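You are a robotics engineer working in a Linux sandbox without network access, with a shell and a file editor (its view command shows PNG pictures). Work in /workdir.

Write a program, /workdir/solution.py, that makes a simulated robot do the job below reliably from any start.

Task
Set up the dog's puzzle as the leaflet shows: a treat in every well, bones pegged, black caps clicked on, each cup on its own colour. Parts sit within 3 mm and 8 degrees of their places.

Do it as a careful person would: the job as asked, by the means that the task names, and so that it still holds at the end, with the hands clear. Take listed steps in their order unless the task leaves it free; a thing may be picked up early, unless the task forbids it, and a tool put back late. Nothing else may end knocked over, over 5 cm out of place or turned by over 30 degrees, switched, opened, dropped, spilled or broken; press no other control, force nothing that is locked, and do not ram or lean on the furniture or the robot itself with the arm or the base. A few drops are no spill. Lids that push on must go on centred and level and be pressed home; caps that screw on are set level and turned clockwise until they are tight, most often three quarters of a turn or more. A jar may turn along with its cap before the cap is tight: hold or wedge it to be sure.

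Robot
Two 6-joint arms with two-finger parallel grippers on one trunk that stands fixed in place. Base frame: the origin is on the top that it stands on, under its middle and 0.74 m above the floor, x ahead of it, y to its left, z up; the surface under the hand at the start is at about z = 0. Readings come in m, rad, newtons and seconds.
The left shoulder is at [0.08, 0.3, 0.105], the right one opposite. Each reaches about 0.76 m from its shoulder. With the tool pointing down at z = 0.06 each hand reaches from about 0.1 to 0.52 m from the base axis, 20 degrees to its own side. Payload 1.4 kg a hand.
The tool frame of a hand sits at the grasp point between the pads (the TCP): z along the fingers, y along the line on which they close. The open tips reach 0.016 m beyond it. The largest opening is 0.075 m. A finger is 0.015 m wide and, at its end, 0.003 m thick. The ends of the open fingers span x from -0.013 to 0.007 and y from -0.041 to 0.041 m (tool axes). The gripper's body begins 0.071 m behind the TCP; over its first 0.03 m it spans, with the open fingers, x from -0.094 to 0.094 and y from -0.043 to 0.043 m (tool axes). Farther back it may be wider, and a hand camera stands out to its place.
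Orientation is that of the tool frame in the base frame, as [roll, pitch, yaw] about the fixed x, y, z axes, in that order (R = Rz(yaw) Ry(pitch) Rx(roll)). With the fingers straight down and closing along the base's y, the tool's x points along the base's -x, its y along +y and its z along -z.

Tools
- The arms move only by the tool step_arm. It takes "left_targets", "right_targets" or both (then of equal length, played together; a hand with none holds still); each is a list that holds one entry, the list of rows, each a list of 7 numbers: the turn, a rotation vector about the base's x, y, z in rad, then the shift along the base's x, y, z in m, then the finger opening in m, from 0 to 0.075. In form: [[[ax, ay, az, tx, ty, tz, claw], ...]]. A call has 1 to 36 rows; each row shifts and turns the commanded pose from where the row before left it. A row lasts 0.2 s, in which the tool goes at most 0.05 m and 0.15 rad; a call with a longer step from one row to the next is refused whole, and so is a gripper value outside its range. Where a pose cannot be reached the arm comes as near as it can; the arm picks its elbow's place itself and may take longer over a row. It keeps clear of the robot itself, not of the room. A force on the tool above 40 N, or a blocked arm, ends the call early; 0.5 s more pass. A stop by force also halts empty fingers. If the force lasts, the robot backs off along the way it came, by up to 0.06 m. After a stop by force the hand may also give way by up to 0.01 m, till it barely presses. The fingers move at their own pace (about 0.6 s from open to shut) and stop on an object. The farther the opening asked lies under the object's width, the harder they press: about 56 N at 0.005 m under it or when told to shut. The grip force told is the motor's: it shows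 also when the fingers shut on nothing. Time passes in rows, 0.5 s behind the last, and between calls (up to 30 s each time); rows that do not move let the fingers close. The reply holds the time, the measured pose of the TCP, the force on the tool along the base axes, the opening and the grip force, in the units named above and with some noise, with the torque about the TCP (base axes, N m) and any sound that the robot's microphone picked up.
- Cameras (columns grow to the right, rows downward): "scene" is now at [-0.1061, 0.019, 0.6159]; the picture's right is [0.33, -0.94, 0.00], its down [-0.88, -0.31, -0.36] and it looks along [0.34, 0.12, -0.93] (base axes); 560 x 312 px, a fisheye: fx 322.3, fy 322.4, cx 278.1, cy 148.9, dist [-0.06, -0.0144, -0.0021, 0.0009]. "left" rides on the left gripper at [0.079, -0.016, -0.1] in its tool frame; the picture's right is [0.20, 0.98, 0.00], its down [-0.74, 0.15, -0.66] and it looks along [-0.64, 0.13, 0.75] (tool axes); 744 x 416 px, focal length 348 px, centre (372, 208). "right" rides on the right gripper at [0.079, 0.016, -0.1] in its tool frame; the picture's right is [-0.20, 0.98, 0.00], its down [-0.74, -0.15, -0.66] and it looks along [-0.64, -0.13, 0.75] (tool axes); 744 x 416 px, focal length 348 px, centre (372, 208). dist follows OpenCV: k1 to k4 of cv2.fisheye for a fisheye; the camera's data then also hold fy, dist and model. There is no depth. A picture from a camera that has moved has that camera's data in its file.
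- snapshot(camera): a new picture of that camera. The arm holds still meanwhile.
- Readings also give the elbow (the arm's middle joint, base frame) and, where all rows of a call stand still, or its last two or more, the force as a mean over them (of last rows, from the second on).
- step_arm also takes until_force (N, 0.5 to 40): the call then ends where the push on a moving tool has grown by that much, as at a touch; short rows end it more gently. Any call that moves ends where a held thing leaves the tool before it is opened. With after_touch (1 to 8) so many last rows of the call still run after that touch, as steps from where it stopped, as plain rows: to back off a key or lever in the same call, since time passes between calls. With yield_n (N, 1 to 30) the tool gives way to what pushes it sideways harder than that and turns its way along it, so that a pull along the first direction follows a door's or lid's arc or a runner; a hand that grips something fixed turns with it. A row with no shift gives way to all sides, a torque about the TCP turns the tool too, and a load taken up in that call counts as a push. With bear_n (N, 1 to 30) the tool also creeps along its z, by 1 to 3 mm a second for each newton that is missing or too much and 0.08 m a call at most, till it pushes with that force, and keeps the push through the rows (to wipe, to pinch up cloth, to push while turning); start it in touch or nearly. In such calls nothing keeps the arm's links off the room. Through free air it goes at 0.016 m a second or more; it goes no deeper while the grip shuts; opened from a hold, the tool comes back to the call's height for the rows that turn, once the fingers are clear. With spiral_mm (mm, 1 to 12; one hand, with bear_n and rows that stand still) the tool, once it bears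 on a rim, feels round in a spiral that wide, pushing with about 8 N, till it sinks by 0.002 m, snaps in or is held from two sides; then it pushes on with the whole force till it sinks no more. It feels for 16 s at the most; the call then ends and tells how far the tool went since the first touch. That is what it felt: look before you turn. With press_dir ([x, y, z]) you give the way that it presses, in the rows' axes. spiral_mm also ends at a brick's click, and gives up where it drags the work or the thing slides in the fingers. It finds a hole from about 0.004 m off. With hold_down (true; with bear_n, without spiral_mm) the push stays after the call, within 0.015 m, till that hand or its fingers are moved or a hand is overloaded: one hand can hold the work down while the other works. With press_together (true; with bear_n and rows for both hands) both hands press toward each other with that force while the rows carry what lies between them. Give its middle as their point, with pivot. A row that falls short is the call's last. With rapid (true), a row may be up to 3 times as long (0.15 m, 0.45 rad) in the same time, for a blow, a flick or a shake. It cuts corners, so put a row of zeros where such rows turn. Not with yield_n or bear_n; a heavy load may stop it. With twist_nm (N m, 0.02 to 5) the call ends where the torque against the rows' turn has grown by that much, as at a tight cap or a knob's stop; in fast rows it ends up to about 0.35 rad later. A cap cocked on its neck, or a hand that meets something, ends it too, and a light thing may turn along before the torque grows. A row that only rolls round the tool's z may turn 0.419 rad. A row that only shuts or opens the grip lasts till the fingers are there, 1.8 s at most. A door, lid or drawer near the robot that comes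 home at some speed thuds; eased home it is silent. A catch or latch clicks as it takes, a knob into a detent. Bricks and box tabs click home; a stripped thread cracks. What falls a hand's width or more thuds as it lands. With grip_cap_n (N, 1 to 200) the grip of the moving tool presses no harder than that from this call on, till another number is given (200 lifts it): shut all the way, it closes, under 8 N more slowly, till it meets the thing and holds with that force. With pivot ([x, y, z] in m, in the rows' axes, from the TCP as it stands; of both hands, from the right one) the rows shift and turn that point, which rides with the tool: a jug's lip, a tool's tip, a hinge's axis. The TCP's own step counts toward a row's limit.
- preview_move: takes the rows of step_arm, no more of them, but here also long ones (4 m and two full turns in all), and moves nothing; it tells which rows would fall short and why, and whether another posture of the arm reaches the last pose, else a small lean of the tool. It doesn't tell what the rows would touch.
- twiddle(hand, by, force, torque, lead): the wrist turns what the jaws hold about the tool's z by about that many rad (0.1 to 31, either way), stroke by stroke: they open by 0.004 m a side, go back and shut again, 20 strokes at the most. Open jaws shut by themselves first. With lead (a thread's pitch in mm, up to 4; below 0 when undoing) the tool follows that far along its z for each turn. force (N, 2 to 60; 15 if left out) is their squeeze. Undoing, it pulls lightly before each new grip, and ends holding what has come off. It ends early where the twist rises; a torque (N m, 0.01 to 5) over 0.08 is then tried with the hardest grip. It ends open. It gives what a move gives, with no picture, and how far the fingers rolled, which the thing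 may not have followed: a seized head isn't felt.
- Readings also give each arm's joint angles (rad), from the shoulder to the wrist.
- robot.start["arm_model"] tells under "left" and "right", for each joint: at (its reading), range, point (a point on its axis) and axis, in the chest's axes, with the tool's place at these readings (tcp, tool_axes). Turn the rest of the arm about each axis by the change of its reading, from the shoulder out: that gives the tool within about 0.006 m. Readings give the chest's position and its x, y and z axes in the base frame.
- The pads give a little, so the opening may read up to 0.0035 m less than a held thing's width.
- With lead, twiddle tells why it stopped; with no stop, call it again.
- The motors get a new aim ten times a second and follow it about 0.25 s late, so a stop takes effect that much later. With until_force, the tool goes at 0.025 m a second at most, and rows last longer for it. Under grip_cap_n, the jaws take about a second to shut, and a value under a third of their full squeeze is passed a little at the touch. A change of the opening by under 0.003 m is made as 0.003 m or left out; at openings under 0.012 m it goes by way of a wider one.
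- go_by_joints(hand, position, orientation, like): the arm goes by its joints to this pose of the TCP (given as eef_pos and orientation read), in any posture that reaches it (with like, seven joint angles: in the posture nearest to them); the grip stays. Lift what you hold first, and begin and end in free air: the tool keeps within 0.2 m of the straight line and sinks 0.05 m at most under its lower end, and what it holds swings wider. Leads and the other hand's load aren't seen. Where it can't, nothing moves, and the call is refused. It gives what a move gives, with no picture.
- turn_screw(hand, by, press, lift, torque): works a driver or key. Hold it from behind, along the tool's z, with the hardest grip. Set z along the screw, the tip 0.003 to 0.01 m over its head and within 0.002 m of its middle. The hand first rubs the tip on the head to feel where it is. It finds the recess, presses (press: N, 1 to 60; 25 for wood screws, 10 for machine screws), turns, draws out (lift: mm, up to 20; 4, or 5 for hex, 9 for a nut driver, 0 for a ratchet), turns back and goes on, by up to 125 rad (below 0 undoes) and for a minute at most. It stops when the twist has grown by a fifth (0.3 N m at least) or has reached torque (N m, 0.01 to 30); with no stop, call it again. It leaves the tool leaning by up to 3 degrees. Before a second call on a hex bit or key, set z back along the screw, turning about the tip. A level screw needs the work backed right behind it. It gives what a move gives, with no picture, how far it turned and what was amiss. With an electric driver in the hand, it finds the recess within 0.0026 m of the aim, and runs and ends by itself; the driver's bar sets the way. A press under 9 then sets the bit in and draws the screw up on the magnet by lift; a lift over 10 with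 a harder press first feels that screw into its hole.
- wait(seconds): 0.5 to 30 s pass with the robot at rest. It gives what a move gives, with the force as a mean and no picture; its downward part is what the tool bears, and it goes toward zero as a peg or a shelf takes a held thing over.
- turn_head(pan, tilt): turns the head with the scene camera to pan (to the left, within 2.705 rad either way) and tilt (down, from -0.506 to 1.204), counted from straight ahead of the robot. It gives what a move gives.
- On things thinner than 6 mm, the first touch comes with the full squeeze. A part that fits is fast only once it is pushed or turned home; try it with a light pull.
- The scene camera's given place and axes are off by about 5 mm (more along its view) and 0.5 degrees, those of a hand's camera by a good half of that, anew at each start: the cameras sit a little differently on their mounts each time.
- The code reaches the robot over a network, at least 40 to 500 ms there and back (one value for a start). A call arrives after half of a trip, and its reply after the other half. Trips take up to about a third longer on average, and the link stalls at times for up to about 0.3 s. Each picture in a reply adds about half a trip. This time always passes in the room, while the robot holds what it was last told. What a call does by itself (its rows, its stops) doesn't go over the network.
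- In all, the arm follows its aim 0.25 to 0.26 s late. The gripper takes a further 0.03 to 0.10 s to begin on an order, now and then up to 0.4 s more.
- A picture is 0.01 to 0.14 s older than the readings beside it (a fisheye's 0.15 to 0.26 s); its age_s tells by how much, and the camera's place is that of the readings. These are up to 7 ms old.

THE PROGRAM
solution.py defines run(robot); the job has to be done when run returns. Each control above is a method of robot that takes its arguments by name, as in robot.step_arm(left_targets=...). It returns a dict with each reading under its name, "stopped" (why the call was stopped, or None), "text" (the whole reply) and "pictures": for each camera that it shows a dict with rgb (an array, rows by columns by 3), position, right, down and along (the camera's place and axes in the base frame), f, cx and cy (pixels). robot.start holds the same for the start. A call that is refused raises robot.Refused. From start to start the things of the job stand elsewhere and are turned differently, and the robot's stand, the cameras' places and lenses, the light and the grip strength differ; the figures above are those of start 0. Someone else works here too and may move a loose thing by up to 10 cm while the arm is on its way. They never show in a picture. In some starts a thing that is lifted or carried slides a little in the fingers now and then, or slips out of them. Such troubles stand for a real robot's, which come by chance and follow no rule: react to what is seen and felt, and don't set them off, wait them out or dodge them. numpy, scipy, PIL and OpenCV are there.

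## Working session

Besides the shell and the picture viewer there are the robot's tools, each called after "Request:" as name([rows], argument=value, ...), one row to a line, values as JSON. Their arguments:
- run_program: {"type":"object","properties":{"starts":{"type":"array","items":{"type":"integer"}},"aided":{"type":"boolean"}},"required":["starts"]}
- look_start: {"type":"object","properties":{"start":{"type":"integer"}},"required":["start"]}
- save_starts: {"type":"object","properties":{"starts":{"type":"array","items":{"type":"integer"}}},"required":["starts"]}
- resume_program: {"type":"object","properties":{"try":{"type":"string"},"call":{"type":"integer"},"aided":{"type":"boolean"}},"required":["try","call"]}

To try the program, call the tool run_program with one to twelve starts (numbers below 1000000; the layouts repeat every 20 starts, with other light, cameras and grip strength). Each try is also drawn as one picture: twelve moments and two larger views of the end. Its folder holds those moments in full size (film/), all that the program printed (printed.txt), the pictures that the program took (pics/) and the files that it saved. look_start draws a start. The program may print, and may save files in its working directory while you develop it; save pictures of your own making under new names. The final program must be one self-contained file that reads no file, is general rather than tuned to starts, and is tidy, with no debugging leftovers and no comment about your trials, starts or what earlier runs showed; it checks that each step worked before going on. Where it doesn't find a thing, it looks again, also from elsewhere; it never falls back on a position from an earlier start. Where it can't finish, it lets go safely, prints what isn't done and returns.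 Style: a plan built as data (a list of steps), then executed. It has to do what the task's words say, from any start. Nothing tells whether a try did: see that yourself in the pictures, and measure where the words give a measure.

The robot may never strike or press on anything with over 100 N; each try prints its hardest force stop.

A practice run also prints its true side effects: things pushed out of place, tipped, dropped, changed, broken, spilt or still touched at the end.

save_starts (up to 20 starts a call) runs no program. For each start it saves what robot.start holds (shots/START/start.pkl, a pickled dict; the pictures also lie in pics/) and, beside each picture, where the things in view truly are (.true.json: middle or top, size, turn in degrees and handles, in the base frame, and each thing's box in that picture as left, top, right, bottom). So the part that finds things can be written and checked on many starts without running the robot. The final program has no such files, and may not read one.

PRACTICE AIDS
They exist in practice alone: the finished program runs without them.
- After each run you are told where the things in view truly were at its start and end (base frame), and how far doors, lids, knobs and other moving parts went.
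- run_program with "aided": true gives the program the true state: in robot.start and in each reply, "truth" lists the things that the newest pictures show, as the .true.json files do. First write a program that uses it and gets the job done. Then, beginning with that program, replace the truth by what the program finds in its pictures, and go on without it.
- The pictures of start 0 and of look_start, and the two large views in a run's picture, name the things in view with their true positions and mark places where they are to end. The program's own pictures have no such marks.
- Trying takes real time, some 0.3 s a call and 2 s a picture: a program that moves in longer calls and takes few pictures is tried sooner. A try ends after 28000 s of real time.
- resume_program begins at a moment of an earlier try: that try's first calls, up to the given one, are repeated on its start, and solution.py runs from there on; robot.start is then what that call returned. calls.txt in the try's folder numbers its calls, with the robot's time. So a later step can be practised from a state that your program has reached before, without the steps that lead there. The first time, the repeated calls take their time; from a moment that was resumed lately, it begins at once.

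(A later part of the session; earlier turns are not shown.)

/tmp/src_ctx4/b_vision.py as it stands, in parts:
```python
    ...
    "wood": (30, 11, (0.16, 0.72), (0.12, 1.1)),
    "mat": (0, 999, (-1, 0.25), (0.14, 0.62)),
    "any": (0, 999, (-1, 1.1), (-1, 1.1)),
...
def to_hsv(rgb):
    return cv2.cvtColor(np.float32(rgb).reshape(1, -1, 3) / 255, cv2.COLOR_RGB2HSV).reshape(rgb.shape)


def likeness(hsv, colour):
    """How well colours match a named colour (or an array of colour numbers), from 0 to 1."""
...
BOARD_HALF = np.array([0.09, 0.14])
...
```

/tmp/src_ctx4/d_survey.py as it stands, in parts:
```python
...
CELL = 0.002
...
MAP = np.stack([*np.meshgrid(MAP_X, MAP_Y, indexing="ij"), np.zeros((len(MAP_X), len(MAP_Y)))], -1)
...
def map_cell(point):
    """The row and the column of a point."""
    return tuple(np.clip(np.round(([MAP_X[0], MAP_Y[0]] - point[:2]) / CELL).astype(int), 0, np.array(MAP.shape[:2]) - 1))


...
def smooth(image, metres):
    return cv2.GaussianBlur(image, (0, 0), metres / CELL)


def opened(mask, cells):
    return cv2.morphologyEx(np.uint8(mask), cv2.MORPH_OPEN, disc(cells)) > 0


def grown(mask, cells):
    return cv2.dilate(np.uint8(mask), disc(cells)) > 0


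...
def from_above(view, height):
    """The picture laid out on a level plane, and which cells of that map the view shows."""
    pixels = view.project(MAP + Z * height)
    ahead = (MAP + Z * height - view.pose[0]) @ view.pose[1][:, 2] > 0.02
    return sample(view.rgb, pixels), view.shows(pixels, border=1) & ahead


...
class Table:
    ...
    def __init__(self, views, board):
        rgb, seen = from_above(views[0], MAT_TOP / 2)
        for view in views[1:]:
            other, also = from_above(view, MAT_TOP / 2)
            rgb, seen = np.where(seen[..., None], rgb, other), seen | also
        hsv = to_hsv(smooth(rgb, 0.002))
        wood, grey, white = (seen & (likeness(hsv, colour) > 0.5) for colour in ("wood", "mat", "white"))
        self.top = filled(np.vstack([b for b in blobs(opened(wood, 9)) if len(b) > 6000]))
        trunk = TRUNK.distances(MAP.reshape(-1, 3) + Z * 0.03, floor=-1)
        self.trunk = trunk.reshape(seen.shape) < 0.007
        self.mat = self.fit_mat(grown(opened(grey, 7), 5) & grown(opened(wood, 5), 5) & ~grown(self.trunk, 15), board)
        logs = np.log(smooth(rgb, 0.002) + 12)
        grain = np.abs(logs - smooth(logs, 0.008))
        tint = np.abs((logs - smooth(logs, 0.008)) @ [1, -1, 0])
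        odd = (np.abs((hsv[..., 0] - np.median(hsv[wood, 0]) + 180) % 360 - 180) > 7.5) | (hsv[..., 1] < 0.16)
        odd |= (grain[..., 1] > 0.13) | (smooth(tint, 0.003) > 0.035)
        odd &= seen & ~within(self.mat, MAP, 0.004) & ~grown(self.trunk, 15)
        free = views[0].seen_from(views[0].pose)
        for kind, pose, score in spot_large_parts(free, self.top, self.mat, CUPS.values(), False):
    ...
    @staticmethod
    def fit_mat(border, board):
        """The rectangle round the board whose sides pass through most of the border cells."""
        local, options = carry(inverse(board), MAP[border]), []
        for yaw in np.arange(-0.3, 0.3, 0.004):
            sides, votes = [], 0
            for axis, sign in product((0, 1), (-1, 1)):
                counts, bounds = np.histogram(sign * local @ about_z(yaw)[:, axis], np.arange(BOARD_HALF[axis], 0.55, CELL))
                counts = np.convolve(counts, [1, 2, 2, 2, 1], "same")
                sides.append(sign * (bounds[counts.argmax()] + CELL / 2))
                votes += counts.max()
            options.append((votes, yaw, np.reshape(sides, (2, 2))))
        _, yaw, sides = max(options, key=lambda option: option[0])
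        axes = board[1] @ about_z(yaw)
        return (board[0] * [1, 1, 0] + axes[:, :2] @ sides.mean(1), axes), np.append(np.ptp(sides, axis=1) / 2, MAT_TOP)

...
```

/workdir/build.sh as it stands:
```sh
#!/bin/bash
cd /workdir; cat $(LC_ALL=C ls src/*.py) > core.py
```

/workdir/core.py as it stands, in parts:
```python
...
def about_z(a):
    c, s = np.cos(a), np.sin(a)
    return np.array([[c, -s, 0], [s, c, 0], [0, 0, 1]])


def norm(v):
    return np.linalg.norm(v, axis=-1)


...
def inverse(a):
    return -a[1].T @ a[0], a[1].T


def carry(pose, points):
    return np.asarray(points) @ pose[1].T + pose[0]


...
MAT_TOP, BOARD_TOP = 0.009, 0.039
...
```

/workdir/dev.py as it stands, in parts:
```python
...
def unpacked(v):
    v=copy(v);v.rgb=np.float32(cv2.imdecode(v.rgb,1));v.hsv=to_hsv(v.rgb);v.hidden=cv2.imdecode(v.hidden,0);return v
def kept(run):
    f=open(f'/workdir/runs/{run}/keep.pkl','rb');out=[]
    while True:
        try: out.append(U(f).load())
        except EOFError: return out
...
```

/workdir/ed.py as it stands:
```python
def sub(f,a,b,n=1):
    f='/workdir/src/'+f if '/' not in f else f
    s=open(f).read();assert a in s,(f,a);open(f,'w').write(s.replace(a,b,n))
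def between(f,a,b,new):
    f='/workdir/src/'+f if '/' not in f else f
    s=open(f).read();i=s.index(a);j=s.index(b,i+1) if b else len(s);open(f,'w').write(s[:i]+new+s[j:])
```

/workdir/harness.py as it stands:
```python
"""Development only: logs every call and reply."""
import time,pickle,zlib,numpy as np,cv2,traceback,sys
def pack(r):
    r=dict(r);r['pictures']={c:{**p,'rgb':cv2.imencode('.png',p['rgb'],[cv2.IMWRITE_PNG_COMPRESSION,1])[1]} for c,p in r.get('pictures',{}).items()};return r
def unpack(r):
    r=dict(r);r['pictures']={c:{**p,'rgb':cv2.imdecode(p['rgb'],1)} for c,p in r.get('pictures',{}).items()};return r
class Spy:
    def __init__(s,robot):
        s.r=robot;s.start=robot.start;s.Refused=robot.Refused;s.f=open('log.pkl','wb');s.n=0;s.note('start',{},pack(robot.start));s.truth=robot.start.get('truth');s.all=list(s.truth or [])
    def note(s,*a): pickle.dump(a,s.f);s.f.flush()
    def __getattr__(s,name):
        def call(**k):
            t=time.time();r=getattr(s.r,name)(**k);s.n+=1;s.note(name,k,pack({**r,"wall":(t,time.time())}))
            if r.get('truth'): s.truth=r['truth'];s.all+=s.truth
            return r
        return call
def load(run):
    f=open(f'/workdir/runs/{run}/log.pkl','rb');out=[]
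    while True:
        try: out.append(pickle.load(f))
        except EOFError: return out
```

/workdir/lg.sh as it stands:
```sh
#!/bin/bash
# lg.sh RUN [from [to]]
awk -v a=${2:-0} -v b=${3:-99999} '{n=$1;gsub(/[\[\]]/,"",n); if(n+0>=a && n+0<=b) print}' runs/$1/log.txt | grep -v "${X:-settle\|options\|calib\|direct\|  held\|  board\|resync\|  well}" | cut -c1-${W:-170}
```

```bash
cd /workdir; cat > t23.py <<'E'
from dev import *
import glob
r=sys.argv[1];k=kept(r)[0];v=unpacked(k[2])
rgb,seen=from_above(v,MAT_TOP/2);hsv=to_hsv(smooth(rgb,.002))
wood,grey,white=(seen&(likeness(hsv,c)>.5) for c in("wood","mat","white"))
b=grown(opened(grey,7),5)&grown(opened(wood,5),5)
m=np.dstack([grey*200,b*255,wood*200]).astype(np.uint8)
cv2.imwrite('v/b.png',cv2.resize(np.vstack([np.uint8(rgb[...,::-1]),m]),None,fx=1.4,fy=1.4))
for y in (0.2,.25,.3,.34,.38,.42): print(y,hsv[map_cell(np.array([.35,y]))].round(2).tolist())
E
python3 t23.py 021_start23
```

```text
0.2 [259.0299987792969, 0.4000000059604645, 0.47999998927116394]
0.25 [186.69000244140625, 0.12999999523162842, 0.6100000143051147]
0.3 [187.2100067138672, 0.12999999523162842, 0.6200000047683716]
0.34 [184.10000610351562, 0.11999999731779099, 0.6299999952316284]
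0.38 [31.25, 0.4300000071525574, 0.7099999785423279]
0.42 [35.34000015258789, 0.46000000834465027, 0.46000000834465027]
```

View /workdir/v/b.png

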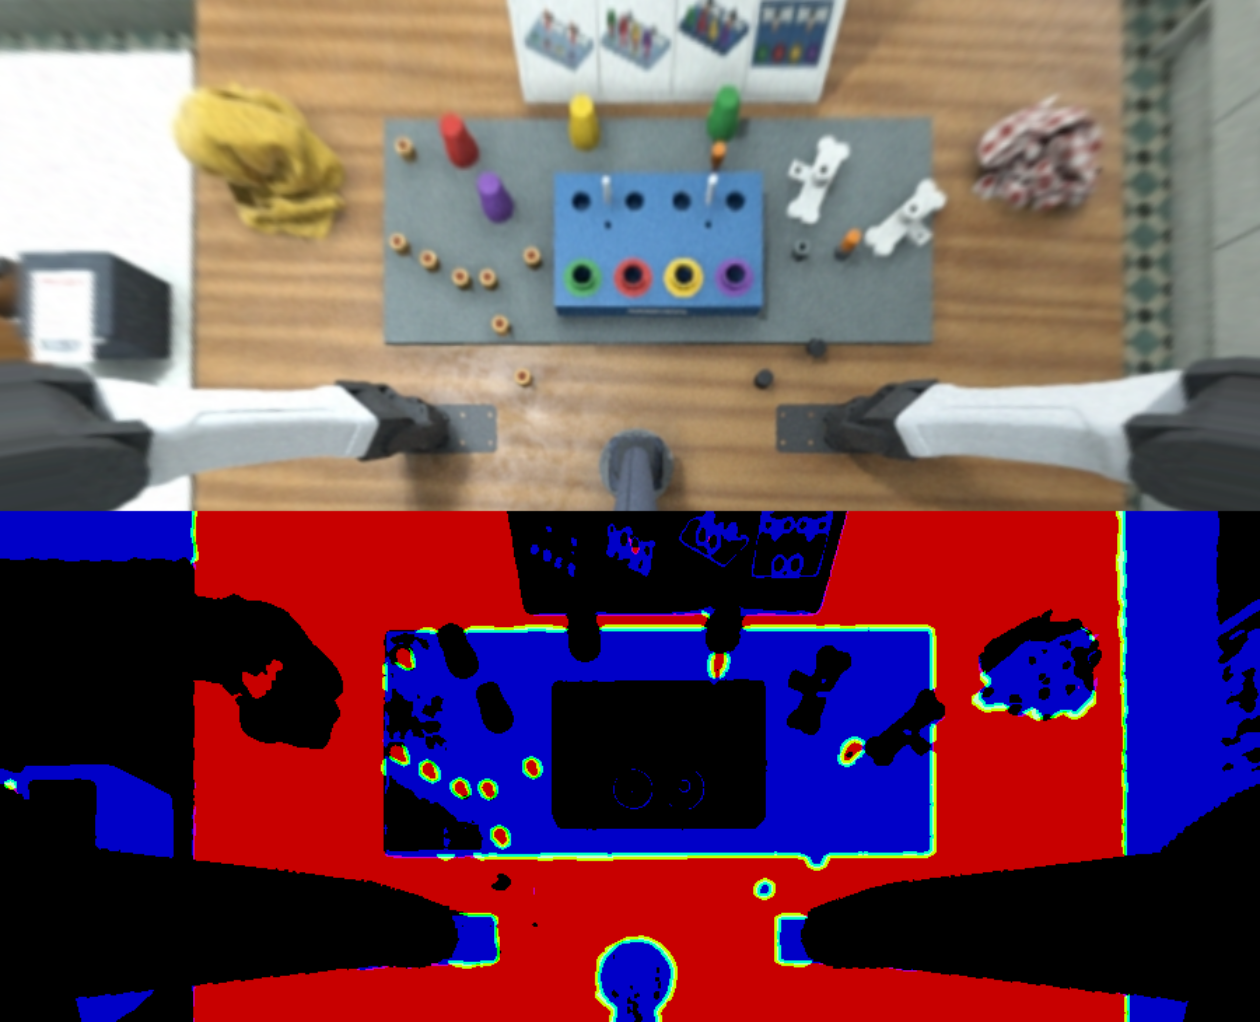

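```bash
cd /workdir; python3 - <<'E'
from ed import *
sub('d_survey.py','''        wood, grey, white = (seen & (likeness(hsv, colour) > 0.5) for colour in ("wood", "mat", "white"))''','''        wood, grey, white = (seen & (likeness(hsv, colour) > 0.5) for colour in ("wood", "neutral", "white"))''')
sub('d_survey.py','''self.fit_mat(grown(opened(grey, 7), 5) & grown(opened(wood, 5), 5) & ~grown(self.trunk, 15), board)''','''self.fit_mat(smooth(np.float32(wood) - grey, 0.002), board)''')
between('d_survey.py','    def fit_mat(border, board):','                counts = np.convolve','''    def fit_mat(woodiness, board):
        """The rectangle round the board along whose sides most grey gives way to wood."""
        slopes = -np.dstack([*np.gradient(woodiness), 0 * woodiness]) @ board[1]
        border = norm(slopes) > 0.1
        local, slopes, options = carry(inverse(board), MAP[border]), slopes[border], []
        for yaw in np.arange(-0.3, 0.3, 0.004):
            sides, votes = [], 0
            for axis, sign in product((0, 1), (-1, 1)):
                outward = sign * about_z(yaw)[:, axis]
                counts, bounds = np.histogram(local @ outward, np.arange(BOARD_HALF[axis], 0.55, CELL), weights=slopes @ outward)
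''')
sub('b_vision.py','''    "mat": (0, 999, (-1, 0.25), (0.14, 0.62)),''','''    "neutral": (0, 999, (-1, 0.25), (0.14, 1.1)),''')
E
./build.sh; grep -n '"mat"' core.py; cat x_survey.py; ls shots | wc -l; cat sv2.py | head -50
```

```text
import sys;sys.path.insert(0,'/workdir')
from core import *
from harness import Spy
np.set_printoptions(precision=2,suppress=True,linewidth=160)
def run(robot):
    robot=Spy(robot)
    arms={h:Arm(robot,h) for h in SIDE}
    robot.turn_head(pan=0,tilt=1.05)
    for bearing in (0,1.5):
        for h,a in arms.items():
            b=bearing*SIDE[h];p=arm_base(h)*[1,1,0]+level(b)*0.22+Z*0.21
            a.sweep([a.joints((p,tool_axes(b,0.3)))])
        robot.snapshot(camera='scene')
20
from lay2 import *
from surv import views_of
from lay import RUNS
from kv import tile,sheet
ims=[]
for n in range(20):
    job,T=lay(n);K=job.loose
    tr={id(p) for p in K for t in T if kind_of(t) is p.kind and norm(p.pose[0][:2]-t['centre'][:2])<.03}
    print(n,len(job.table.boxes),len(job.table.columns),' | '.join(' '.join('%d%s'%(p.score*100,'' if id(p) in tr else '?') for p in [p for p in K if p.kind is k][:KIT[k]+1+(k is TREAT)]) for k in KIT))
    if str(n) in sys.argv[1:]:
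        v=views_of(RUNS[n])[0][1].seen_from(job.head);im=tile(('survey',n,packed(v),K,None,None))
        for m,c in ((job.table.clutter,(0,0,255)),(job.table.top,(255,255,255))):
            for ct in cv2.findContours(np.uint8(m),cv2.RETR_LIST,cv2.CHAIN_APPROX_NONE)[0]: cv2.polylines(im,[np.int32(v.project(MAP[ct[:,0,1],ct[:,0,0]]+Z*.005)*1.33)],True,c,1)
        ims.append(im)
if ims: sheet(ims,2)
```

Request:
save_starts(starts=[100,101,102,103,104,105,106,107,108,109,110,111,112,113,114,115,116,117,118,119])

```text
shots/100: start.pkl, pics/000_scene.true.json, pics/000_right.true.json, pics/000_left.true.json
shots/101: start.pkl, pics/000_scene.true.json, pics/000_right.true.json, pics/000_left.true.json
shots/102: start.pkl, pics/000_scene.true.json, pics/000_right.true.json, pics/000_left.true.json
shots/103: start.pkl, pics/000_scene.true.json, pics/000_right.true.json, pics/000_left.true.json
shots/104: start.pkl, pics/000_scene.true.json, pics/000_right.true.json, pics/000_left.true.json
shots/105: start.pkl, pics/000_scene.true.json, pics/000_right.true.json, pics/000_left.true.json
shots/106: start.pkl, pics/000_scene.true.json, pics/000_right.true.json, pics/000_left.true.json
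shots/107: start.pkl, pics/000_scene.true.json, pics/000_right.true.json, pics/000_left.true.json
shots/108: start.pkl, pics/000_scene.true.json, pics/000_right.true.json, pics/000_left.true.json
shots/109: start.pkl, pics/000_scene.true.json, pics/000_right.true.json, pics/000_left.true.json
shots/110: start.pkl, pics/000_scene.true.json, pics/000_right.true.json, pics/000_left.true.json
shots/111: start.pkl, pics/000_scene.true.json, pics/000_right.true.json, pics/000_left.true.json
shots/112: start.pkl, pics/000_scene.true.json, pics/000_right.true.json, pics/000_left.true.json
shots/113: start.pkl, pics/000_scene.true.json, pics/000_right.true.json, pics/000_left.true.json
shots/114: start.pkl, pics/000_scene.true.json, pics/000_right.true.json, pics/000_left.true.json
shots/115: start.pkl, pics/000_scene.true.json, pics/000_right.true.json, pics/000_left.true.json
shots/116: start.pkl, pics/000_scene.true.json, pics/000_right.true.json, pics/000_left.true.json
shots/117: start.pkl, pics/000_scene.true.json, pics/000_right.true.json, pics/000_left.true.json
shots/118: start.pkl, pics/000_scene.true.json, pics/000_right.true.json, pics/000_left.true.json
shots/119: start.pkl, pics/000_scene.true.json, pics/000_right.true.json, pics/000_left.true.json
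```

Request:
save_starts(starts=[120,121,122,123,124,125,126,127,128,129,130,131,132,133,134,135,136,137,138,139])

```text
shots/120: start.pkl, pics/000_scene.true.json, pics/000_right.true.json, pics/000_left.true.json
shots/121: start.pkl, pics/000_scene.true.json, pics/000_right.true.json, pics/000_left.true.json
shots/122: start.pkl, pics/000_scene.true.json, pics/000_right.true.json, pics/000_left.true.json
shots/123: start.pkl, pics/000_scene.true.json, pics/000_right.true.json, pics/000_left.true.json
shots/124: start.pkl, pics/000_scene.true.json, pics/000_right.true.json, pics/000_left.true.json
shots/125: start.pkl, pics/000_scene.true.json, pics/000_right.true.json, pics/000_left.true.json
shots/126: start.pkl, pics/000_scene.true.json, pics/000_right.true.json, pics/000_left.true.json
shots/127: start.pkl, pics/000_scene.true.json, pics/000_right.true.json, pics/000_left.true.json
shots/128: start.pkl, pics/000_scene.true.json, pics/000_right.true.json, pics/000_left.true.json
shots/129: start.pkl, pics/000_scene.true.json, pics/000_right.true.json, pics/000_left.true.json
shots/130: start.pkl, pics/000_scene.true.json, pics/000_right.true.json, pics/000_left.true.json
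shots/131: start.pkl, pics/000_scene.true.json, pics/000_right.true.json, pics/000_left.true.json
shots/132: start.pkl, pics/000_scene.true.json, pics/000_right.true.json, pics/000_left.true.json
shots/133: start.pkl, pics/000_scene.true.json, pics/000_right.true.json, pics/000_left.true.json
shots/134: start.pkl, pics/000_scene.true.json, pics/000_right.true.json, pics/000_left.true.json
shots/135: start.pkl, pics/000_scene.true.json, pics/000_right.true.json, pics/000_left.true.json
shots/136: start.pkl, pics/000_scene.true.json, pics/000_right.true.json, pics/000_left.true.json
shots/137: start.pkl, pics/000_scene.true.json, pics/000_right.true.json, pics/000_left.true.json
shots/138: start.pkl, pics/000_scene.true.json, pics/000_right.true.json, pics/000_left.true.json
shots/139: start.pkl, pics/000_scene.true.json, pics/000_right.true.json, pics/000_left.true.json
```

Request:
save_starts(starts=[140,141,142,143,144,145,146,147,148,149,150,151,152,153,154,155,156,157,158,159])

```text
shots/140: start.pkl, pics/000_scene.true.json, pics/000_right.true.json, pics/000_left.true.json
shots/141: start.pkl, pics/000_scene.true.json, pics/000_right.true.json, pics/000_left.true.json
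shots/142: start.pkl, pics/000_scene.true.json, pics/000_right.true.json, pics/000_left.true.json
shots/143: start.pkl, pics/000_scene.true.json, pics/000_right.true.json, pics/000_left.true.json
shots/144: start.pkl, pics/000_scene.true.json, pics/000_right.true.json, pics/000_left.true.json
shots/145: start.pkl, pics/000_scene.true.json, pics/000_right.true.json, pics/000_left.true.json
shots/146: start.pkl, pics/000_scene.true.json, pics/000_right.true.json, pics/000_left.true.json
shots/147: start.pkl, pics/000_scene.true.json, pics/000_right.true.json, pics/000_left.true.json
shots/148: start.pkl, pics/000_scene.true.json, pics/000_right.true.json, pics/000_left.true.json
shots/149: start.pkl, pics/000_scene.true.json, pics/000_right.true.json, pics/000_left.true.json
shots/150: start.pkl, pics/000_scene.true.json, pics/000_right.true.json, pics/000_left.true.json
shots/151: start.pkl, pics/000_scene.true.json, pics/000_right.true.json, pics/000_left.true.json
shots/152: start.pkl, pics/000_scene.true.json, pics/000_right.true.json, pics/000_left.true.json
shots/153: start.pkl, pics/000_scene.true.json, pics/000_right.true.json, pics/000_left.true.json
shots/154: start.pkl, pics/000_scene.true.json, pics/000_right.true.json, pics/000_left.true.json
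shots/155: start.pkl, pics/000_scene.true.json, pics/000_right.true.json, pics/000_left.true.json
shots/156: start.pkl, pics/000_scene.true.json, pics/000_right.true.json, pics/000_left.true.json
shots/157: start.pkl, pics/000_scene.true.json, pics/000_right.true.json, pics/000_left.true.json
shots/158: start.pkl, pics/000_scene.true.json, pics/000_right.true.json, pics/000_left.true.json
shots/159: start.pkl, pics/000_scene.true.json, pics/000_right.true.json, pics/000_left.true.json
```

Request:
save_starts(starts=[160,161,162,163,164,165,166,167,168,169,170,171,172,173,174,175,176,177,178,179])

```text
shots/160: start.pkl, pics/000_scene.true.json, pics/000_right.true.json, pics/000_left.true.json
shots/161: start.pkl, pics/000_scene.true.json, pics/000_right.true.json, pics/000_left.true.json
shots/162: start.pkl, pics/000_scene.true.json, pics/000_right.true.json, pics/000_left.true.json
shots/163: start.pkl, pics/000_scene.true.json, pics/000_right.true.json, pics/000_left.true.json
shots/164: start.pkl, pics/000_scene.true.json, pics/000_right.true.json, pics/000_left.true.json
shots/165: start.pkl, pics/000_scene.true.json, pics/000_right.true.json, pics/000_left.true.json
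shots/166: start.pkl, pics/000_scene.true.json, pics/000_right.true.json, pics/000_left.true.json
shots/167: start.pkl, pics/000_scene.true.json, pics/000_right.true.json, pics/000_left.true.json
shots/168: start.pkl, pics/000_scene.true.json, pics/000_right.true.json, pics/000_left.true.json
shots/169: start.pkl, pics/000_scene.true.json, pics/000_right.true.json, pics/000_left.true.json
shots/170: start.pkl, pics/000_scene.true.json, pics/000_right.true.json, pics/000_left.true.json
shots/171: start.pkl, pics/000_scene.true.json, pics/000_right.true.json, pics/000_left.true.json
shots/172: start.pkl, pics/000_scene.true.json, pics/000_right.true.json, pics/000_left.true.json
shots/173: start.pkl, pics/000_scene.true.json, pics/000_right.true.json, pics/000_left.true.json
shots/174: start.pkl, pics/000_scene.true.json, pics/000_right.true.json, pics/000_left.true.json
shots/175: start.pkl, pics/000_scene.true.json, pics/000_right.true.json, pics/000_left.true.json
shots/176: start.pkl, pics/000_scene.true.json, pics/000_right.true.json, pics/000_left.true.json
shots/177: start.pkl, pics/000_scene.true.json, pics/000_right.true.json, pics/000_left.true.json
shots/178: start.pkl, pics/000_scene.true.json, pics/000_right.true.json, pics/000_left.true.json
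shots/179: start.pkl, pics/000_scene.true.json, pics/000_right.true.json, pics/000_left.true.json
```

```bash
cd /workdir; for s in 26 29 30 31 33 34 35 38; do echo "== $s"; grep -n '!!' runs/021_start$s/log.txt; done; ./lg.sh 021_start33 0 9999 | grep -n "bone 2" | head; cat lay2.py | head -30
```

```text
== 26
388:[312] !! cap 2: the cap has swung in the fingers
== 29
37:[45] !! treat 2: the treat is not where it was seen
156:[156] !! treat 7: the treat is not where it was seen
163:[161] !! treat 7: the treat is not where it was seen
170:[166] !! treat 7: the treat is not where it was seen
== 30
170:[166] !! treat 8: the treat is not where it was seen
328:[272] !! cap 2: the cap is not where it was seen
335:[277] !! cap 2: the cap is not where it was seen
346:[295] !! cap 2: the cap is not where it was seen
== 31
169:[163] !! treat 8: the treat is not where it was seen
== 33
180:[168] !! treat 8: the treat is not where it was seen
260:[236] !! bone 2: no arm can move the bone
271:[243] !! bone 2: the bone is not where it was seen
282:[250] !! bone 2: the bone is not where it was seen
293:[257] !! bone 2: the bone is not where it was seen
333:[285] !! cap 1: the cap is not where it was seen
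517:[378] !! peg 1: the peg doesn't go in
706:[512] !! red cup: a pose is out of the left arm's reach
== 34
291:[259] !! cap 1: the left arm stopped: out of reach
587:[461] !! yellow cup: the yellow cup doesn't go in
== 35
641:[498] !! green cup: the green cup doesn't go in
== 38
352:[303] !! bone 2: the bone doesn't go in
136:[234] == bone 2 cpu 74
145:[236] !! bone 2: no arm can move the bone
146:[239] == bone 2 cpu 87
153:[243] !! bone 2: the bone is not where it was seen
154:[246] == bone 2 cpu 97
161:[250] !! bone 2: the bone is not where it was seen
162:[253] == bone 2 cpu 107
169:[257] !! bone 2: the bone is not where it was seen
170:[260] == bone 2 cpu 116
189:[282]   seated bone 2 0.60 528 [-0.4  0.2  1.4] [ 0.1 -0.2  0.4]
from dev import *
def lay(n):
    job,T=U(open(f'/workdir/v/lay{n}.pkl','rb')).load()
    for a in job.arms: a.q=Job.PARKED
    job.table.boxes=job.table.boxes[1:]
    return job,T
if __name__=='__main__':
  for n in range(20):
    job,T=lay(n)
    print(n,{k.name[:4]:c for k in KIT for c in [sum(kind_of(t) is k for t in T)] if c!=KIT[k]},[(np.int32(np.array(t['centre'])*1000).tolist(),t['tilt']) for t in T if kind_of(t) is CAP],'|',[(np.int32(p.pose[0][:2]*1000).tolist(),int(p.score*100)) for p in job.loose if p.kind is CAP][:3])
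```

```bash
cd /workdir; ./build.sh; grep -n "def fit_mat" -A 20 core.py | cut -c1-150; ls shots | wc -l; ./lg.sh 021_start33 228 282 | cut -c1-150
```

```text
1067:    def fit_mat(woodiness, board):
1068-        """The rectangle round the board along whose sides most grey gives way to wood."""
1069-        slopes = -np.dstack([*np.gradient(woodiness), 0 * woodiness]) @ board[1]
1070-        border = norm(slopes) > 0.1
1071-        local, slopes, options = carry(inverse(board), MAP[border]), slopes[border], []
1072-        for yaw in np.arange(-0.3, 0.3, 0.004):
1073-            sides, votes = [], 0
1074-            for axis, sign in product((0, 1), (-1, 1)):
1075-                outward = sign * about_z(yaw)[:, axis]
1076-                counts, bounds = np.histogram(local @ outward, np.arange(BOARD_HALF[axis], 0.55, CELL), weights=slopes @ outward)
1077-                counts = np.convolve(counts, [1, 2, 2, 2, 1], "same")
1078-                sides.append(sign * (bounds[counts.argmax()] + CELL / 2))
1079-                votes += counts.max()
1080-            options.append((votes, yaw, np.reshape(sides, (2, 2))))
1081-        _, yaw, sides = max(options, key=lambda option: option[0])
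1082-        axes = board[1] @ about_z(yaw)
1083-        return (board[0] * [1, 1, 0] + axes[:, :2] @ sides.mean(1), axes), np.append(np.ptp(sides, axis=1) / 2, MAT_TOP)
1084-
1085-    def add_leaflet(self, points, eye):
1086-        """Takes a wide white patch behind the mat for the leaflet, which leans back. Tells whether it did."""
1087-        near = np.percentile(carry(inverse(self.mat[0]), points)[:, 0], 1)
100
[228]    bear 4.0 {} [0.  0.  6.9] []
[228]    then  [-0.1  0.2  0.9]
[233]   seated bone 1 0.62 532 [-0.2 -0.1  1.7] [ 0.1  0.1 -0.1]
[233]     truth-found [ 3.1 -2.1 -1.8] tilt 0 yaw 0.4
[234] == bone 2 cpu 74
[234]   way inf after 0 []
[234]   way inf after 0 []
[236]     truth-found [ 7.1 -2.3 13.8] tilt 0 yaw -0.6
[236]   seen bone 0.54 [ 438.9 -617.9    7.1] tilt 179 moved [ 12.8 -13.4 -13.9]
[236]   way inf after 0 []
[236]   way inf after 0 []
[236]   way inf after 0 []
[236]   way inf after 0 []
[236] !! bone 2: no arm can move the bone
[239] == bone 2 cpu 87
[239]   way inf after 0 []
[239]   way inf after 0 []
[241]     truth-found [-261.4  148.1    7.9] tilt 0 yaw -177.2
[241]   seen bone 0.25 [ 687.4 -769.4   13.1] tilt 1 moved [15.9 10.   1. ]
[243]     truth-found [-248.7  157.1    8.1] tilt 0 yaw -14.3
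[243]   seen bone 0.31 [ 694.2 -774.9   12.6] tilt 177 moved [22.7  4.4  0.5]
[243] !! bone 2: the bone is not where it was seen
[246] == bone 2 cpu 97
[246]   way inf after 0 []
[246]   way inf after 0 []
[248]     truth-found [-187.9  221.6    8.9] tilt 0 yaw 5.0
[248]   seen bone 0.22 [ 633.9 -842.8   12.2] tilt 178 moved [-34.3   8.2   0.2]
[250]     truth-found [-234.2  238.3    8.9] tilt 0 yaw -176.2
[250]   seen bone 0.21 [ 660.2 -859.4   12.1] tilt 179 moved [-8.  -8.3  0. ]
[250] !! bone 2: the bone is not where it was seen
[253] == bone 2 cpu 107
[253]   way inf after 0 []
[253]   way inf after 0 []
[255]     truth-found [-185.9  255.3    7.5] tilt 0 yaw 0.9
[255]   seen bone 0.25 [ 631.9 -875.7   12.9] tilt 175 moved [-18.5  29.1   0.9]
[257]     truth-found [-176.7  281.     8.4] tilt 0 yaw -3.3
[257]   seen bone 0.25 [ 622.6 -900.8   12.6] tilt 177 moved [-27.8   4.1   0.6]
[257] !! bone 2: the bone is not where it was seen
[260] == bone 2 cpu 116
[260]   way inf after 0 []
[260]   way inf after 0 []
[262]     truth-found [ 7.4 -0.6 -0.6] tilt 0 yaw -0.2
[262]   seen bone 0.61 [ 438.6 -619.6   21.6] tilt 0 moved [  7.  -15.5   0.6]
[262]   way 0.33 after 1 [('r', 118, [304, -346])]
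[264]     truth-found [ 7.2 -0.8 -0.5] tilt 0 yaw -0.3
[264]   seen bone 0.64 [ 438.7 -619.5   21.5] tilt 0 moved [ 0.1  0.2 -0.1]
[264]   way -0.37 after 1 [('r', 118, [304, -346])]
[264]   take right grasp 118 cost -0.37 q [-0.7  0.7  1.   1.1  1.5 -0.2]
[267]   grip gap 23.0 in hand [-0.3  0.9 16.9] 22.0
[269]     truth-found [ 6.5 -1.  -2. ] tilt 0 yaw -0.4
[271]     truth-found [ 4.4 -1.7 -0.8] tilt 0 yaw -0.3
[271]   miss 2.4
[276]     truth-found [ 4.3 -2.3 -0.4] tilt 0 yaw -0.1
[276]   miss 0.8
[276]    short [-0.1 -0.8 39. ]
[277]    bear 4.0 {} [-0.8  0.8  6.1] []
[277]    then  [-0.4  0.1  0.9]
[282]   seated bone 2 0.60 528 [-0.4  0.2  1.4] [ 0.1 -0.2  0.4]
[282]     truth-found [ 4.7 -2.3 -1. ] tilt 0 yaw -0.3
```

```bash
cd /workdir; export X="settle\|options\|calib\|direct\|resync\|  well"; ./lg.sh 021_start33 335 380 | cut -c1-140
```

```text
[336]     truth-found [ 2.3 -1.7  0.6] tilt 1
[336]   held 0.66 [-0.4  0.1  0.8] [-0.1 -0.1 -0.1]
[338]   board 0.87 117 [ 0.   0.3 -0.2] [ 0.4  0.  -0.1]
[338]     truth-found [ 1.8 -2.   0.4] tilt 1
[338]   held 0.50 [-0.7 -0.2  0.2] [-0.6 -4.7 -0.2]
[338]   seated bone 1 0.68 362 [-0.7 -0.4  1.8] [ 0.2  0.1 -0.2]
[338]     truth-found [ 3.5 -1.7 -2. ] tilt 0 yaw 0.4
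[338]   miss 2.2
[342]   board 0.86 124 [-0.7  0.7 -0.2] [0.4 0.2 0.1]
[342]     truth-found [ 2.5 -1.8  1. ] tilt 5
[342]   held 0.44 [-0.  -0.1 -0.1] [-0.1 -0.1 -0. ]
[342]   seated bone 1 0.68 330 [-0.5 -0.3  1.6] [-0.   0.  -0.3]
[342]     truth-found [ 4.2 -2.3 -1.7] tilt 0 yaw 0.4
[342]   miss 1.0
[345]   board 0.86 123 [-1.2  0.8  0.1] [0.4 0.2 0.1]
[345]     truth-found [ 3.3 -2.1 -0.1] tilt 5
[345]   held 0.46 [ 0.1 -0.1 -0.2] [1.9 0.1 0.3]
[345]   seated bone 1 0.65 324 [-0.5 -0.3  1.6] [ 0.   0.1 -0.3]
[345]     truth-found [ 4.7 -2.3 -2. ] tilt 0 yaw 0.3
[345]   miss 1.0
[348]    short [ 0.5  0.1 20.9]
[349]    bear 4.0 {} [2.1 1.1 5.3] []
[349]    then  [ 0.9  0.4 16.3]
[349]    short [ 0.9  0.4 16.3]
[350]    bear 8.0 {'spiral_mm': 4} [ 1.9 -1.   9.2] []
[350]    then  [ 0.9  0.5 15.9]
[354]   board 0.85 139 [-0.4  1.2 -0.3] [0.4 0.1 0.2]
[354]     truth-found [ 2.7 -2.8  0.8] tilt 6
[354]   held 0.50 [ 0.1  0.3 -0.1] [-0.7  1.7  0. ]
[354]   seated bone 1 0.71 369 [-0.5 -0.3  1.8] [-0.   0.  -0.3]
[354]     truth-found [ 4.1 -2.9 -1.9] tilt 0 yaw 0.3
[354]   miss 1.3
[356]   board 0.85 122 [-0.6  1.  -0.2] [0.3 0.2 0.1]
[356]     truth-found [ 2.5 -2.7  0.6] tilt 4
[356]   held 0.50 [ 0.1 -0.2 -0.2] [ 1.1 -0.7  0.1]
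[356]   seated bone 1 0.64 330 [-0.6 -0.3  1.7] [-0.  -0.  -0.3]
[356]     truth-found [ 4.3 -2.6 -1.7] tilt 0 yaw 0.3
[356]   miss 0.4
[356]    short [-0.4  0.3 22.1]
[357]    bear 4.0 {} [ 0.9 -0.2  6.4] []
[357]    then  [1.9 0.7 5. ]
[357]    short [1.9 0.7 5. ]
[358]    bear 7.0 {} [1.  0.1 8.2] []
[358]    then  [1.9 0.8 4.7]
[362]   board 0.86 139 [-0.4  0.9 -0.1] [0.5 0.1 0.1]
[362]     truth-found [ 2.5 -2.4  0.2] tilt 4
[362]   held 0.54 [0.  0.  0.2] [-1.1 -0.5 -0.2]
[362]   seated bone 1 0.69 373 [-1.4  0.2  1.8] [-0.1  0.1 -1.1]
[362]     truth-found [ 3.8 -3.1 -2.2] tilt 0 yaw 0.2
[362]   miss 2.4
[364]   board 0.85 124 [-0.9  0.7 -0.2] [0.4 0.2 0.1]
[364]     truth-found [ 3.1 -2.3  0.5] tilt 5
[364]   held 0.47 [-0.  -0.  -0.2] [1.5 0.4 0.2]
[364]   seated bone 1 0.64 326 [-1.4  0.1  1.7] [ 0.1  0.1 -1. ]
[364]     truth-found [ 4.3 -2.7 -1.8] tilt 0 yaw 0.1
[364]   miss 0.3
[364]    short [ 0.4  0.6 21.1]
[365]    bear 4.0 {} [ 1.6 -0.2  7. ] []
[365]    then  [3.7 0.1 5.9]
[365]    short [3.7 0.1 5.9]
[366]    bear 7.0 {} [ 0.2 -0.3  8.3] []
[366]    then  [ 3.7 -0.1  5.6]
[370]   board 0.85 140 [-0.7  1.  -0.1] [0.4 0.2 0.1]
[370]     truth-found [ 3.2 -2.8  0.5] tilt 5
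[370]   held 0.57 [0.  0.  0.4] [-1.2  0.9 -0.1]
[370]   seated bone 1 0.70 372 [-1.4  0.2  1.8] [-0.1  0.  -1.9]
[370]     truth-found [ 4.3 -3.4 -2. ] tilt 0 yaw -0.1
[370]   miss 2.6
[372]   board 0.86 121 [-0.4  1.  -0.4] [0.4 0.1 0.1]
[372]     truth-found [ 2.8 -2.6  0.4] tilt 3
[372]   held 0.41 [-0.2  0.  -0.3] [ 0.9 -2.   0.1]
[372]   seated bone 1 0.64 338 [-1.5  0.2  1.7] [ 0.   0.  -1.9]
[372]     truth-found [ 4.  -3.3 -1.6] tilt 0 yaw -0.0
[372]   miss 0.9
[372]    short [-0.6  0.8 22.4]
[373]    bear 4.0 {} [ 0.3 -0.3  1.9] []
[373]    then  [ 2.3 -0.4  4.8]
[373]    short [ 2.3 -0.4  4.8]
[374]    bear 3.0 {} [0.5 2.3 5.1] []
[374]    then  [ 2.3 -1.4  4.1]
[374]    short [ 2.3 -1.4  4.1]
[375]    bear 7.0 {} [1.1 1.2 9.2] []
[375]    then  [ 2.2 -1.4  3.5]
[378] !! peg 1: the peg doesn't go in
[380]     truth-found [ 2.3 -2.7  1.5] tilt 1
[380]   held 0.65 [0.5 0.2 0.5] [-1.8  4.9  0.2]
```

```bash
cd /workdir; export X="settle\|options\|calib\|direct\|resync\|  well"; ./lg.sh 021_start34 425 462 | cut -c1-140; echo; ./lg.sh 021_start35 462 499 | cut -c1-140
```

```text
[427]   board 0.77 144 [-0.6  0.4 -0.5] [ 0.   0.1 -0.1]
[427]     truth-found [ 3.8 -2.8 -0.9] tilt 2
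[427]   held 0.58 [ 0.1  0.  -0.1] [-0.   0.  -0.1]
[427]   miss 0.4
[427]    short [ 0.3 -0.2 10.2]
[428]    bear 3.0 {} [1.3 1.7 4.1] []
[428]    then  [2.2 3.7 7.3]
[432]   board 0.79 142 [-0.9  0.6 -0.3] [0.  0.1 0.1]
[432]     truth-found [ 4.  -2.2 -1.3] tilt 6
[432]   held 0.58 [ 1.4 -0.1 -0.8] [0.1 4.4 0.4]
[432]   miss 3.6
[436]   board 0.75 138 [-1.   0.5 -0.2] [0.  0.2 0.1]
[436]     truth-found [ 4.2 -2.2 -1.4] tilt 2
[436]   held 0.59 [-0.4  0.1  0.2] [ 0.3  2.9 -0.2]
[436]   miss 0.8
[436]    short [ 0.7  1.3 10.8]
[437]    bear 3.0 {} [0.4 0.2 4.7] []
[437]    then  [3.7 6.2 6.6]
[441]   board 0.77 148 [-0.3  0.1 -0.1] [ 0.1  0.2 -0. ]
[441]     truth-found [ 3.9 -2.2 -1.5] tilt 10
[441]   held 0.67 [ 1.3  0.  -0.7] [-0.6  7.8 -0.8]
[441]   miss 4.5
[445]   board 0.71 135 [-0.7  0.5 -0.4] [ 0.  -0.   0.1]
[445]     truth-found [ 3.6 -1.8 -0.8] tilt 1
[445]   held 0.63 [-0.5 -0.   0.5] [ 0.7 -0.1  0.5]
[445]   miss 1.1
[448]   board 0.74 136 [-0.2  0.2 -0.1] [-0.  -0.  -0.1]
[448]     truth-found [ 3.  -1.7 -0.8] tilt 0
[448]   held 0.63 [ 0.1 -0.  -0.1] [0.4 0.  0.7]
[448]   miss 0.3
[448]    short [-0.1  0.   9.9]
[449]    bear 3.0 {} [0.4 0.5 4.7] []
[449]    then  [3.1 5.8 8.2]
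[453]   board 0.77 136 [-0.9  0.5 -0.2] [0.  0.  0.1]
[453]     truth-found [ 3.9 -1.3 -0.7] tilt 4
[453]   held 0.72 [ 0.8  0.1 -0.5] [0.1 3.9 0.2]
[453]   miss 2.5
[457]   board 0.70 133 [-1.4  0.7 -0.1] [ 0. -0.  0.]
[457]     truth-found [ 4.2 -2.5 -1.5] tilt 1
[457]   held 0.64 [-0.3 -0.   0.3] [-0.2 -0.  -0.5]
[457]   miss 0.8
[457]    short [0.7 0.3 9.6]
[458]    bear 3.0 {} [0.2 0.2 3.9] []
[458]    then  [3.5 5.7 8.5]
[461] !! yellow cup: the yellow cup doesn't go in

[463]   board 0.64 71 [-1.3  1.3 -0.5] [ 0.3  0.3 -0.2]
[463]     truth-found [-4.  -1.8 -0.1] tilt 1
[463]   held 0.43 [ 0.2 -0.  -0.2] [ 0.1  0.3 -0.4]
[463]   miss 2.3
[466]   board 0.65 72 [-1.4  1.9 -0.3] [ 0.3  0.4 -0. ]
[466]     truth-found [-4.4 -2.5 -0.4] tilt 2
[466]   held 0.40 [-0. -0.  0.] [-0.  -0.1 -0.1]
[466]   miss 1.0
[468]   board 0.66 72 [-1.6  2.  -0.5] [ 0.4  0.3 -0.1]
[468]     truth-found [-4.  -2.2 -0.3] tilt 2
[468]   held 0.43 [ 0.  0. -0.] [-0.   0.  -0.2]
[468]   miss 0.5
[468]    short [ 0.3 -0.3 10.7]
[469]    bear 3.0 {} [0.4 1.1 6.9] []
[469]    then  [1.9 1.3 8.3]
[473]   board 0.67 65 [-1.2  2.2 -0.5] [ 0.4  0.4 -0.1]
[473]     truth-found [-3.9 -2.  -0.8] tilt 1
[473]   held 0.52 [ 0.3 -0.  -0.2] [ 0.3  1.8 -0.1]
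[473]   miss 2.8
[475]   board 0.63 70 [-1.9  2.  -0.1] [ 0.4  0.3 -0.2]
[475]     truth-found [-4.2 -2.4 -0.6] tilt 1
[475]   held 0.44 [-0.  0.  0.] [-0.1 -0.   0.1]
[475]   miss 0.5
[475]    short [ 0.7 -0.1 10.7]
[476]    bear 3.0 {} [0.8 1.3 5.8] []
[476]    then  [2.6 1.8 7.6]
[480]   board 0.66 61 [-1.7  1.6 -0.6] [ 0.3  0.4 -0.3]
[480]     truth-found [-3.9 -1.4 -0.4] tilt 2
[480]   held 0.53 [ 0.3 -0.1 -0.2] [ 0.4  2.5 -0. ]
[480]   miss 1.8
[482]   board 0.64 65 [-1.9  1.6  0.4] [ 0.3  0.3 -0.1]
[482]     truth-found [-4.  -1.5 -1. ] tilt 2
[482]   held 0.45 [ 0.1  0.  -0. ] [-0.1 -0.   0.2]
[482]   miss 0.6
[482]    short [0.7 0.3 9.9]
[483]    bear 3.0 {} [0.2 0.2 5.1] []
[483]    then  [2.6 2.2 7.4]
[487]   board 0.66 60 [-1.8  2.  -0.1] [ 0.3  0.4 -0.2]
[487]     truth-found [-4.1 -2.1 -0.8] tilt 2
[487]   held 0.53 [ 0.3  0.  -0.1] [ 0.3  3.2 -0.6]
[487]   miss 2.1
[491]   board 0.65 59 [-1.9  1.3  0.2] [ 0.3  0.3 -0.2]
[491]     truth-found [-4.  -2.1 -0.8] tilt 2
[491]   held 0.48 [ 0.1  0.  -0.1] [-0.3 -0.  -0.3]
[491]   miss 1.3
[494]   board 0.62 61 [-1.8  1.3  0.2] [ 0.3  0.2 -0.1]
[494]     truth-found [-4.  -2.1 -0.6] tilt 2
[494]   held 0.46 [ 0.  0. -0.] [-0.   0.  -0.4]
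[494]   miss 0.4
[494]    short [ 0.5  0.4 10.8]
[495]    bear 3.0 {} [0.  0.3 5.3] []
[495]    then  [2.7 3.  7. ]
[498] !! green cup: the green cup doesn't go in
```

```bash
cd /workdir; cat ins.py | head -50; cat harness.py; grep -n "COLLAR\|^RINGS\|^POSTS\|PEG_HOLES =" core.py | head
```

```text
"""ins.py glob kind: insertion sequences"""
import glob,re,sys,numpy as np
from harness import load
from scipy.spatial.transform import Rotation as R
for f in sorted(glob.glob('/workdir/runs/%s/log.txt'%sys.argv[1])):
    run=f.split('/')[-2];L=load(run);cur=None;out='';hand=None
    def flush():
        if cur and sys.argv[2] in cur and out: print(run[4:],cur,out)
    for l in open(f):
        m=re.match(r'\[(\d+)\] +(.*)',l.rstrip())
        if not m: continue
        n,t=int(m[1]),m[2]
        if t.startswith('=='): flush();cur=t[3:].split(' cpu')[0];out='';first=True
        elif t.startswith('take'): hand=t.split()[1];out+=' '+hand[0]
        elif t.startswith('miss'): out+=' m'+t[5:];first=True
        elif t.startswith('short') and first:
            r=L[n][2];k=n
            while hand+'_orientation' not in L[k][2]: k-=1
            out+=' L%d'%np.degrees(np.arccos(-R.from_euler('xyz',L[k][2][hand+'_orientation']).as_matrix()[2,2]));first=False
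        elif t.startswith('bear ') : out+=' |%s%s%s'%(t.split()[1][:-2],'s'*('spiral' in t),'*'*('snap' in str(L[n][2].get('heard'))))
        elif t.startswith('then'):
            a=np.array(t[t.index('[')+1:-1].split(),float);out+=':%.1f/%.1f'%(np.hypot(*a[:2]),a[2])
        elif t.startswith('!!'): out+=' !!'+t[3:40]
    flush()
"""Development only: logs every call and reply."""
import time,pickle,zlib,numpy as np,cv2,traceback,sys
def pack(r):
    r=dict(r);r['pictures']={c:{**p,'rgb':cv2.imencode('.png',p['rgb'],[cv2.IMWRITE_PNG_COMPRESSION,1])[1]} for c,p in r.get('pictures',{}).items()};return r
def unpack(r):
    r=dict(r);r['pictures']={c:{**p,'rgb':cv2.imdecode(p['rgb'],1)} for c,p in r.get('pictures',{}).items()};return r
class Spy:
    def __init__(s,robot):
        s.r=robot;s.start=robot.start;s.Refused=robot.Refused;s.f=open('log.pkl','wb');s.n=0;s.note('start',{},pack(robot.start));s.truth=robot.start.get('truth');s.all=list(s.truth or [])
    def note(s,*a): pickle.dump(a,s.f);s.f.flush()
    def __getattr__(s,name):
        def call(**k):
            t=time.time();r=getattr(s.r,name)(**k);s.n+=1;s.note(name,k,pack({**r,"wall":(t,time.time())}))
            if r.get('truth'): s.truth=r['truth'];s.all+=s.truth
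            return r
        return call
def load(run):
    f=open(f'/workdir/runs/{run}/log.pkl','rb');out=[]
    while True:
        try: out.append(pickle.load(f))
        except EOFError: return out
456:RINGS = [np.array([-0.052, y, 0.0]) for y in (0.102, 0.034, -0.034, -0.102)]
457:POSTS = [np.array([0.052, y, 0.0]) for y in (0.068, -0.068)]
459:PEG_HOLES = [post - X * 0.032 for post in POSTS]
460:RING_RADIUS, COLLAR_RADIUS, COLLAR_BORE, COLLAR_HEIGHT = 0.026, 0.0175, 0.01315, 0.0074
471:            parts.append(rim[~behind_column(rim[:, :3], eye, ring, COLLAR_RADIUS + 0.001, COLLAR_HEIGHT + 0.001)])
1706:    wells = sorted([(well, 0.0) for well in BONE_WELLS] + [(ring, COLLAR_HEIGHT) for ring in RINGS], key=lambda w: (-w[0][0], w[0][1]))
1714:    cups = [Step(f"{colour} cup", CUPS[colour], RINGS[ring_colours.index(colour)] + Z * 0.021, entry=COLLAR_HEIGHT,
1747:        fixtures = [(post, POST_RADIUS, POST_HEIGHT) for post in POSTS] + [(ring, COLLAR_RADIUS, COLLAR_HEIGHT) for ring in RINGS]
```

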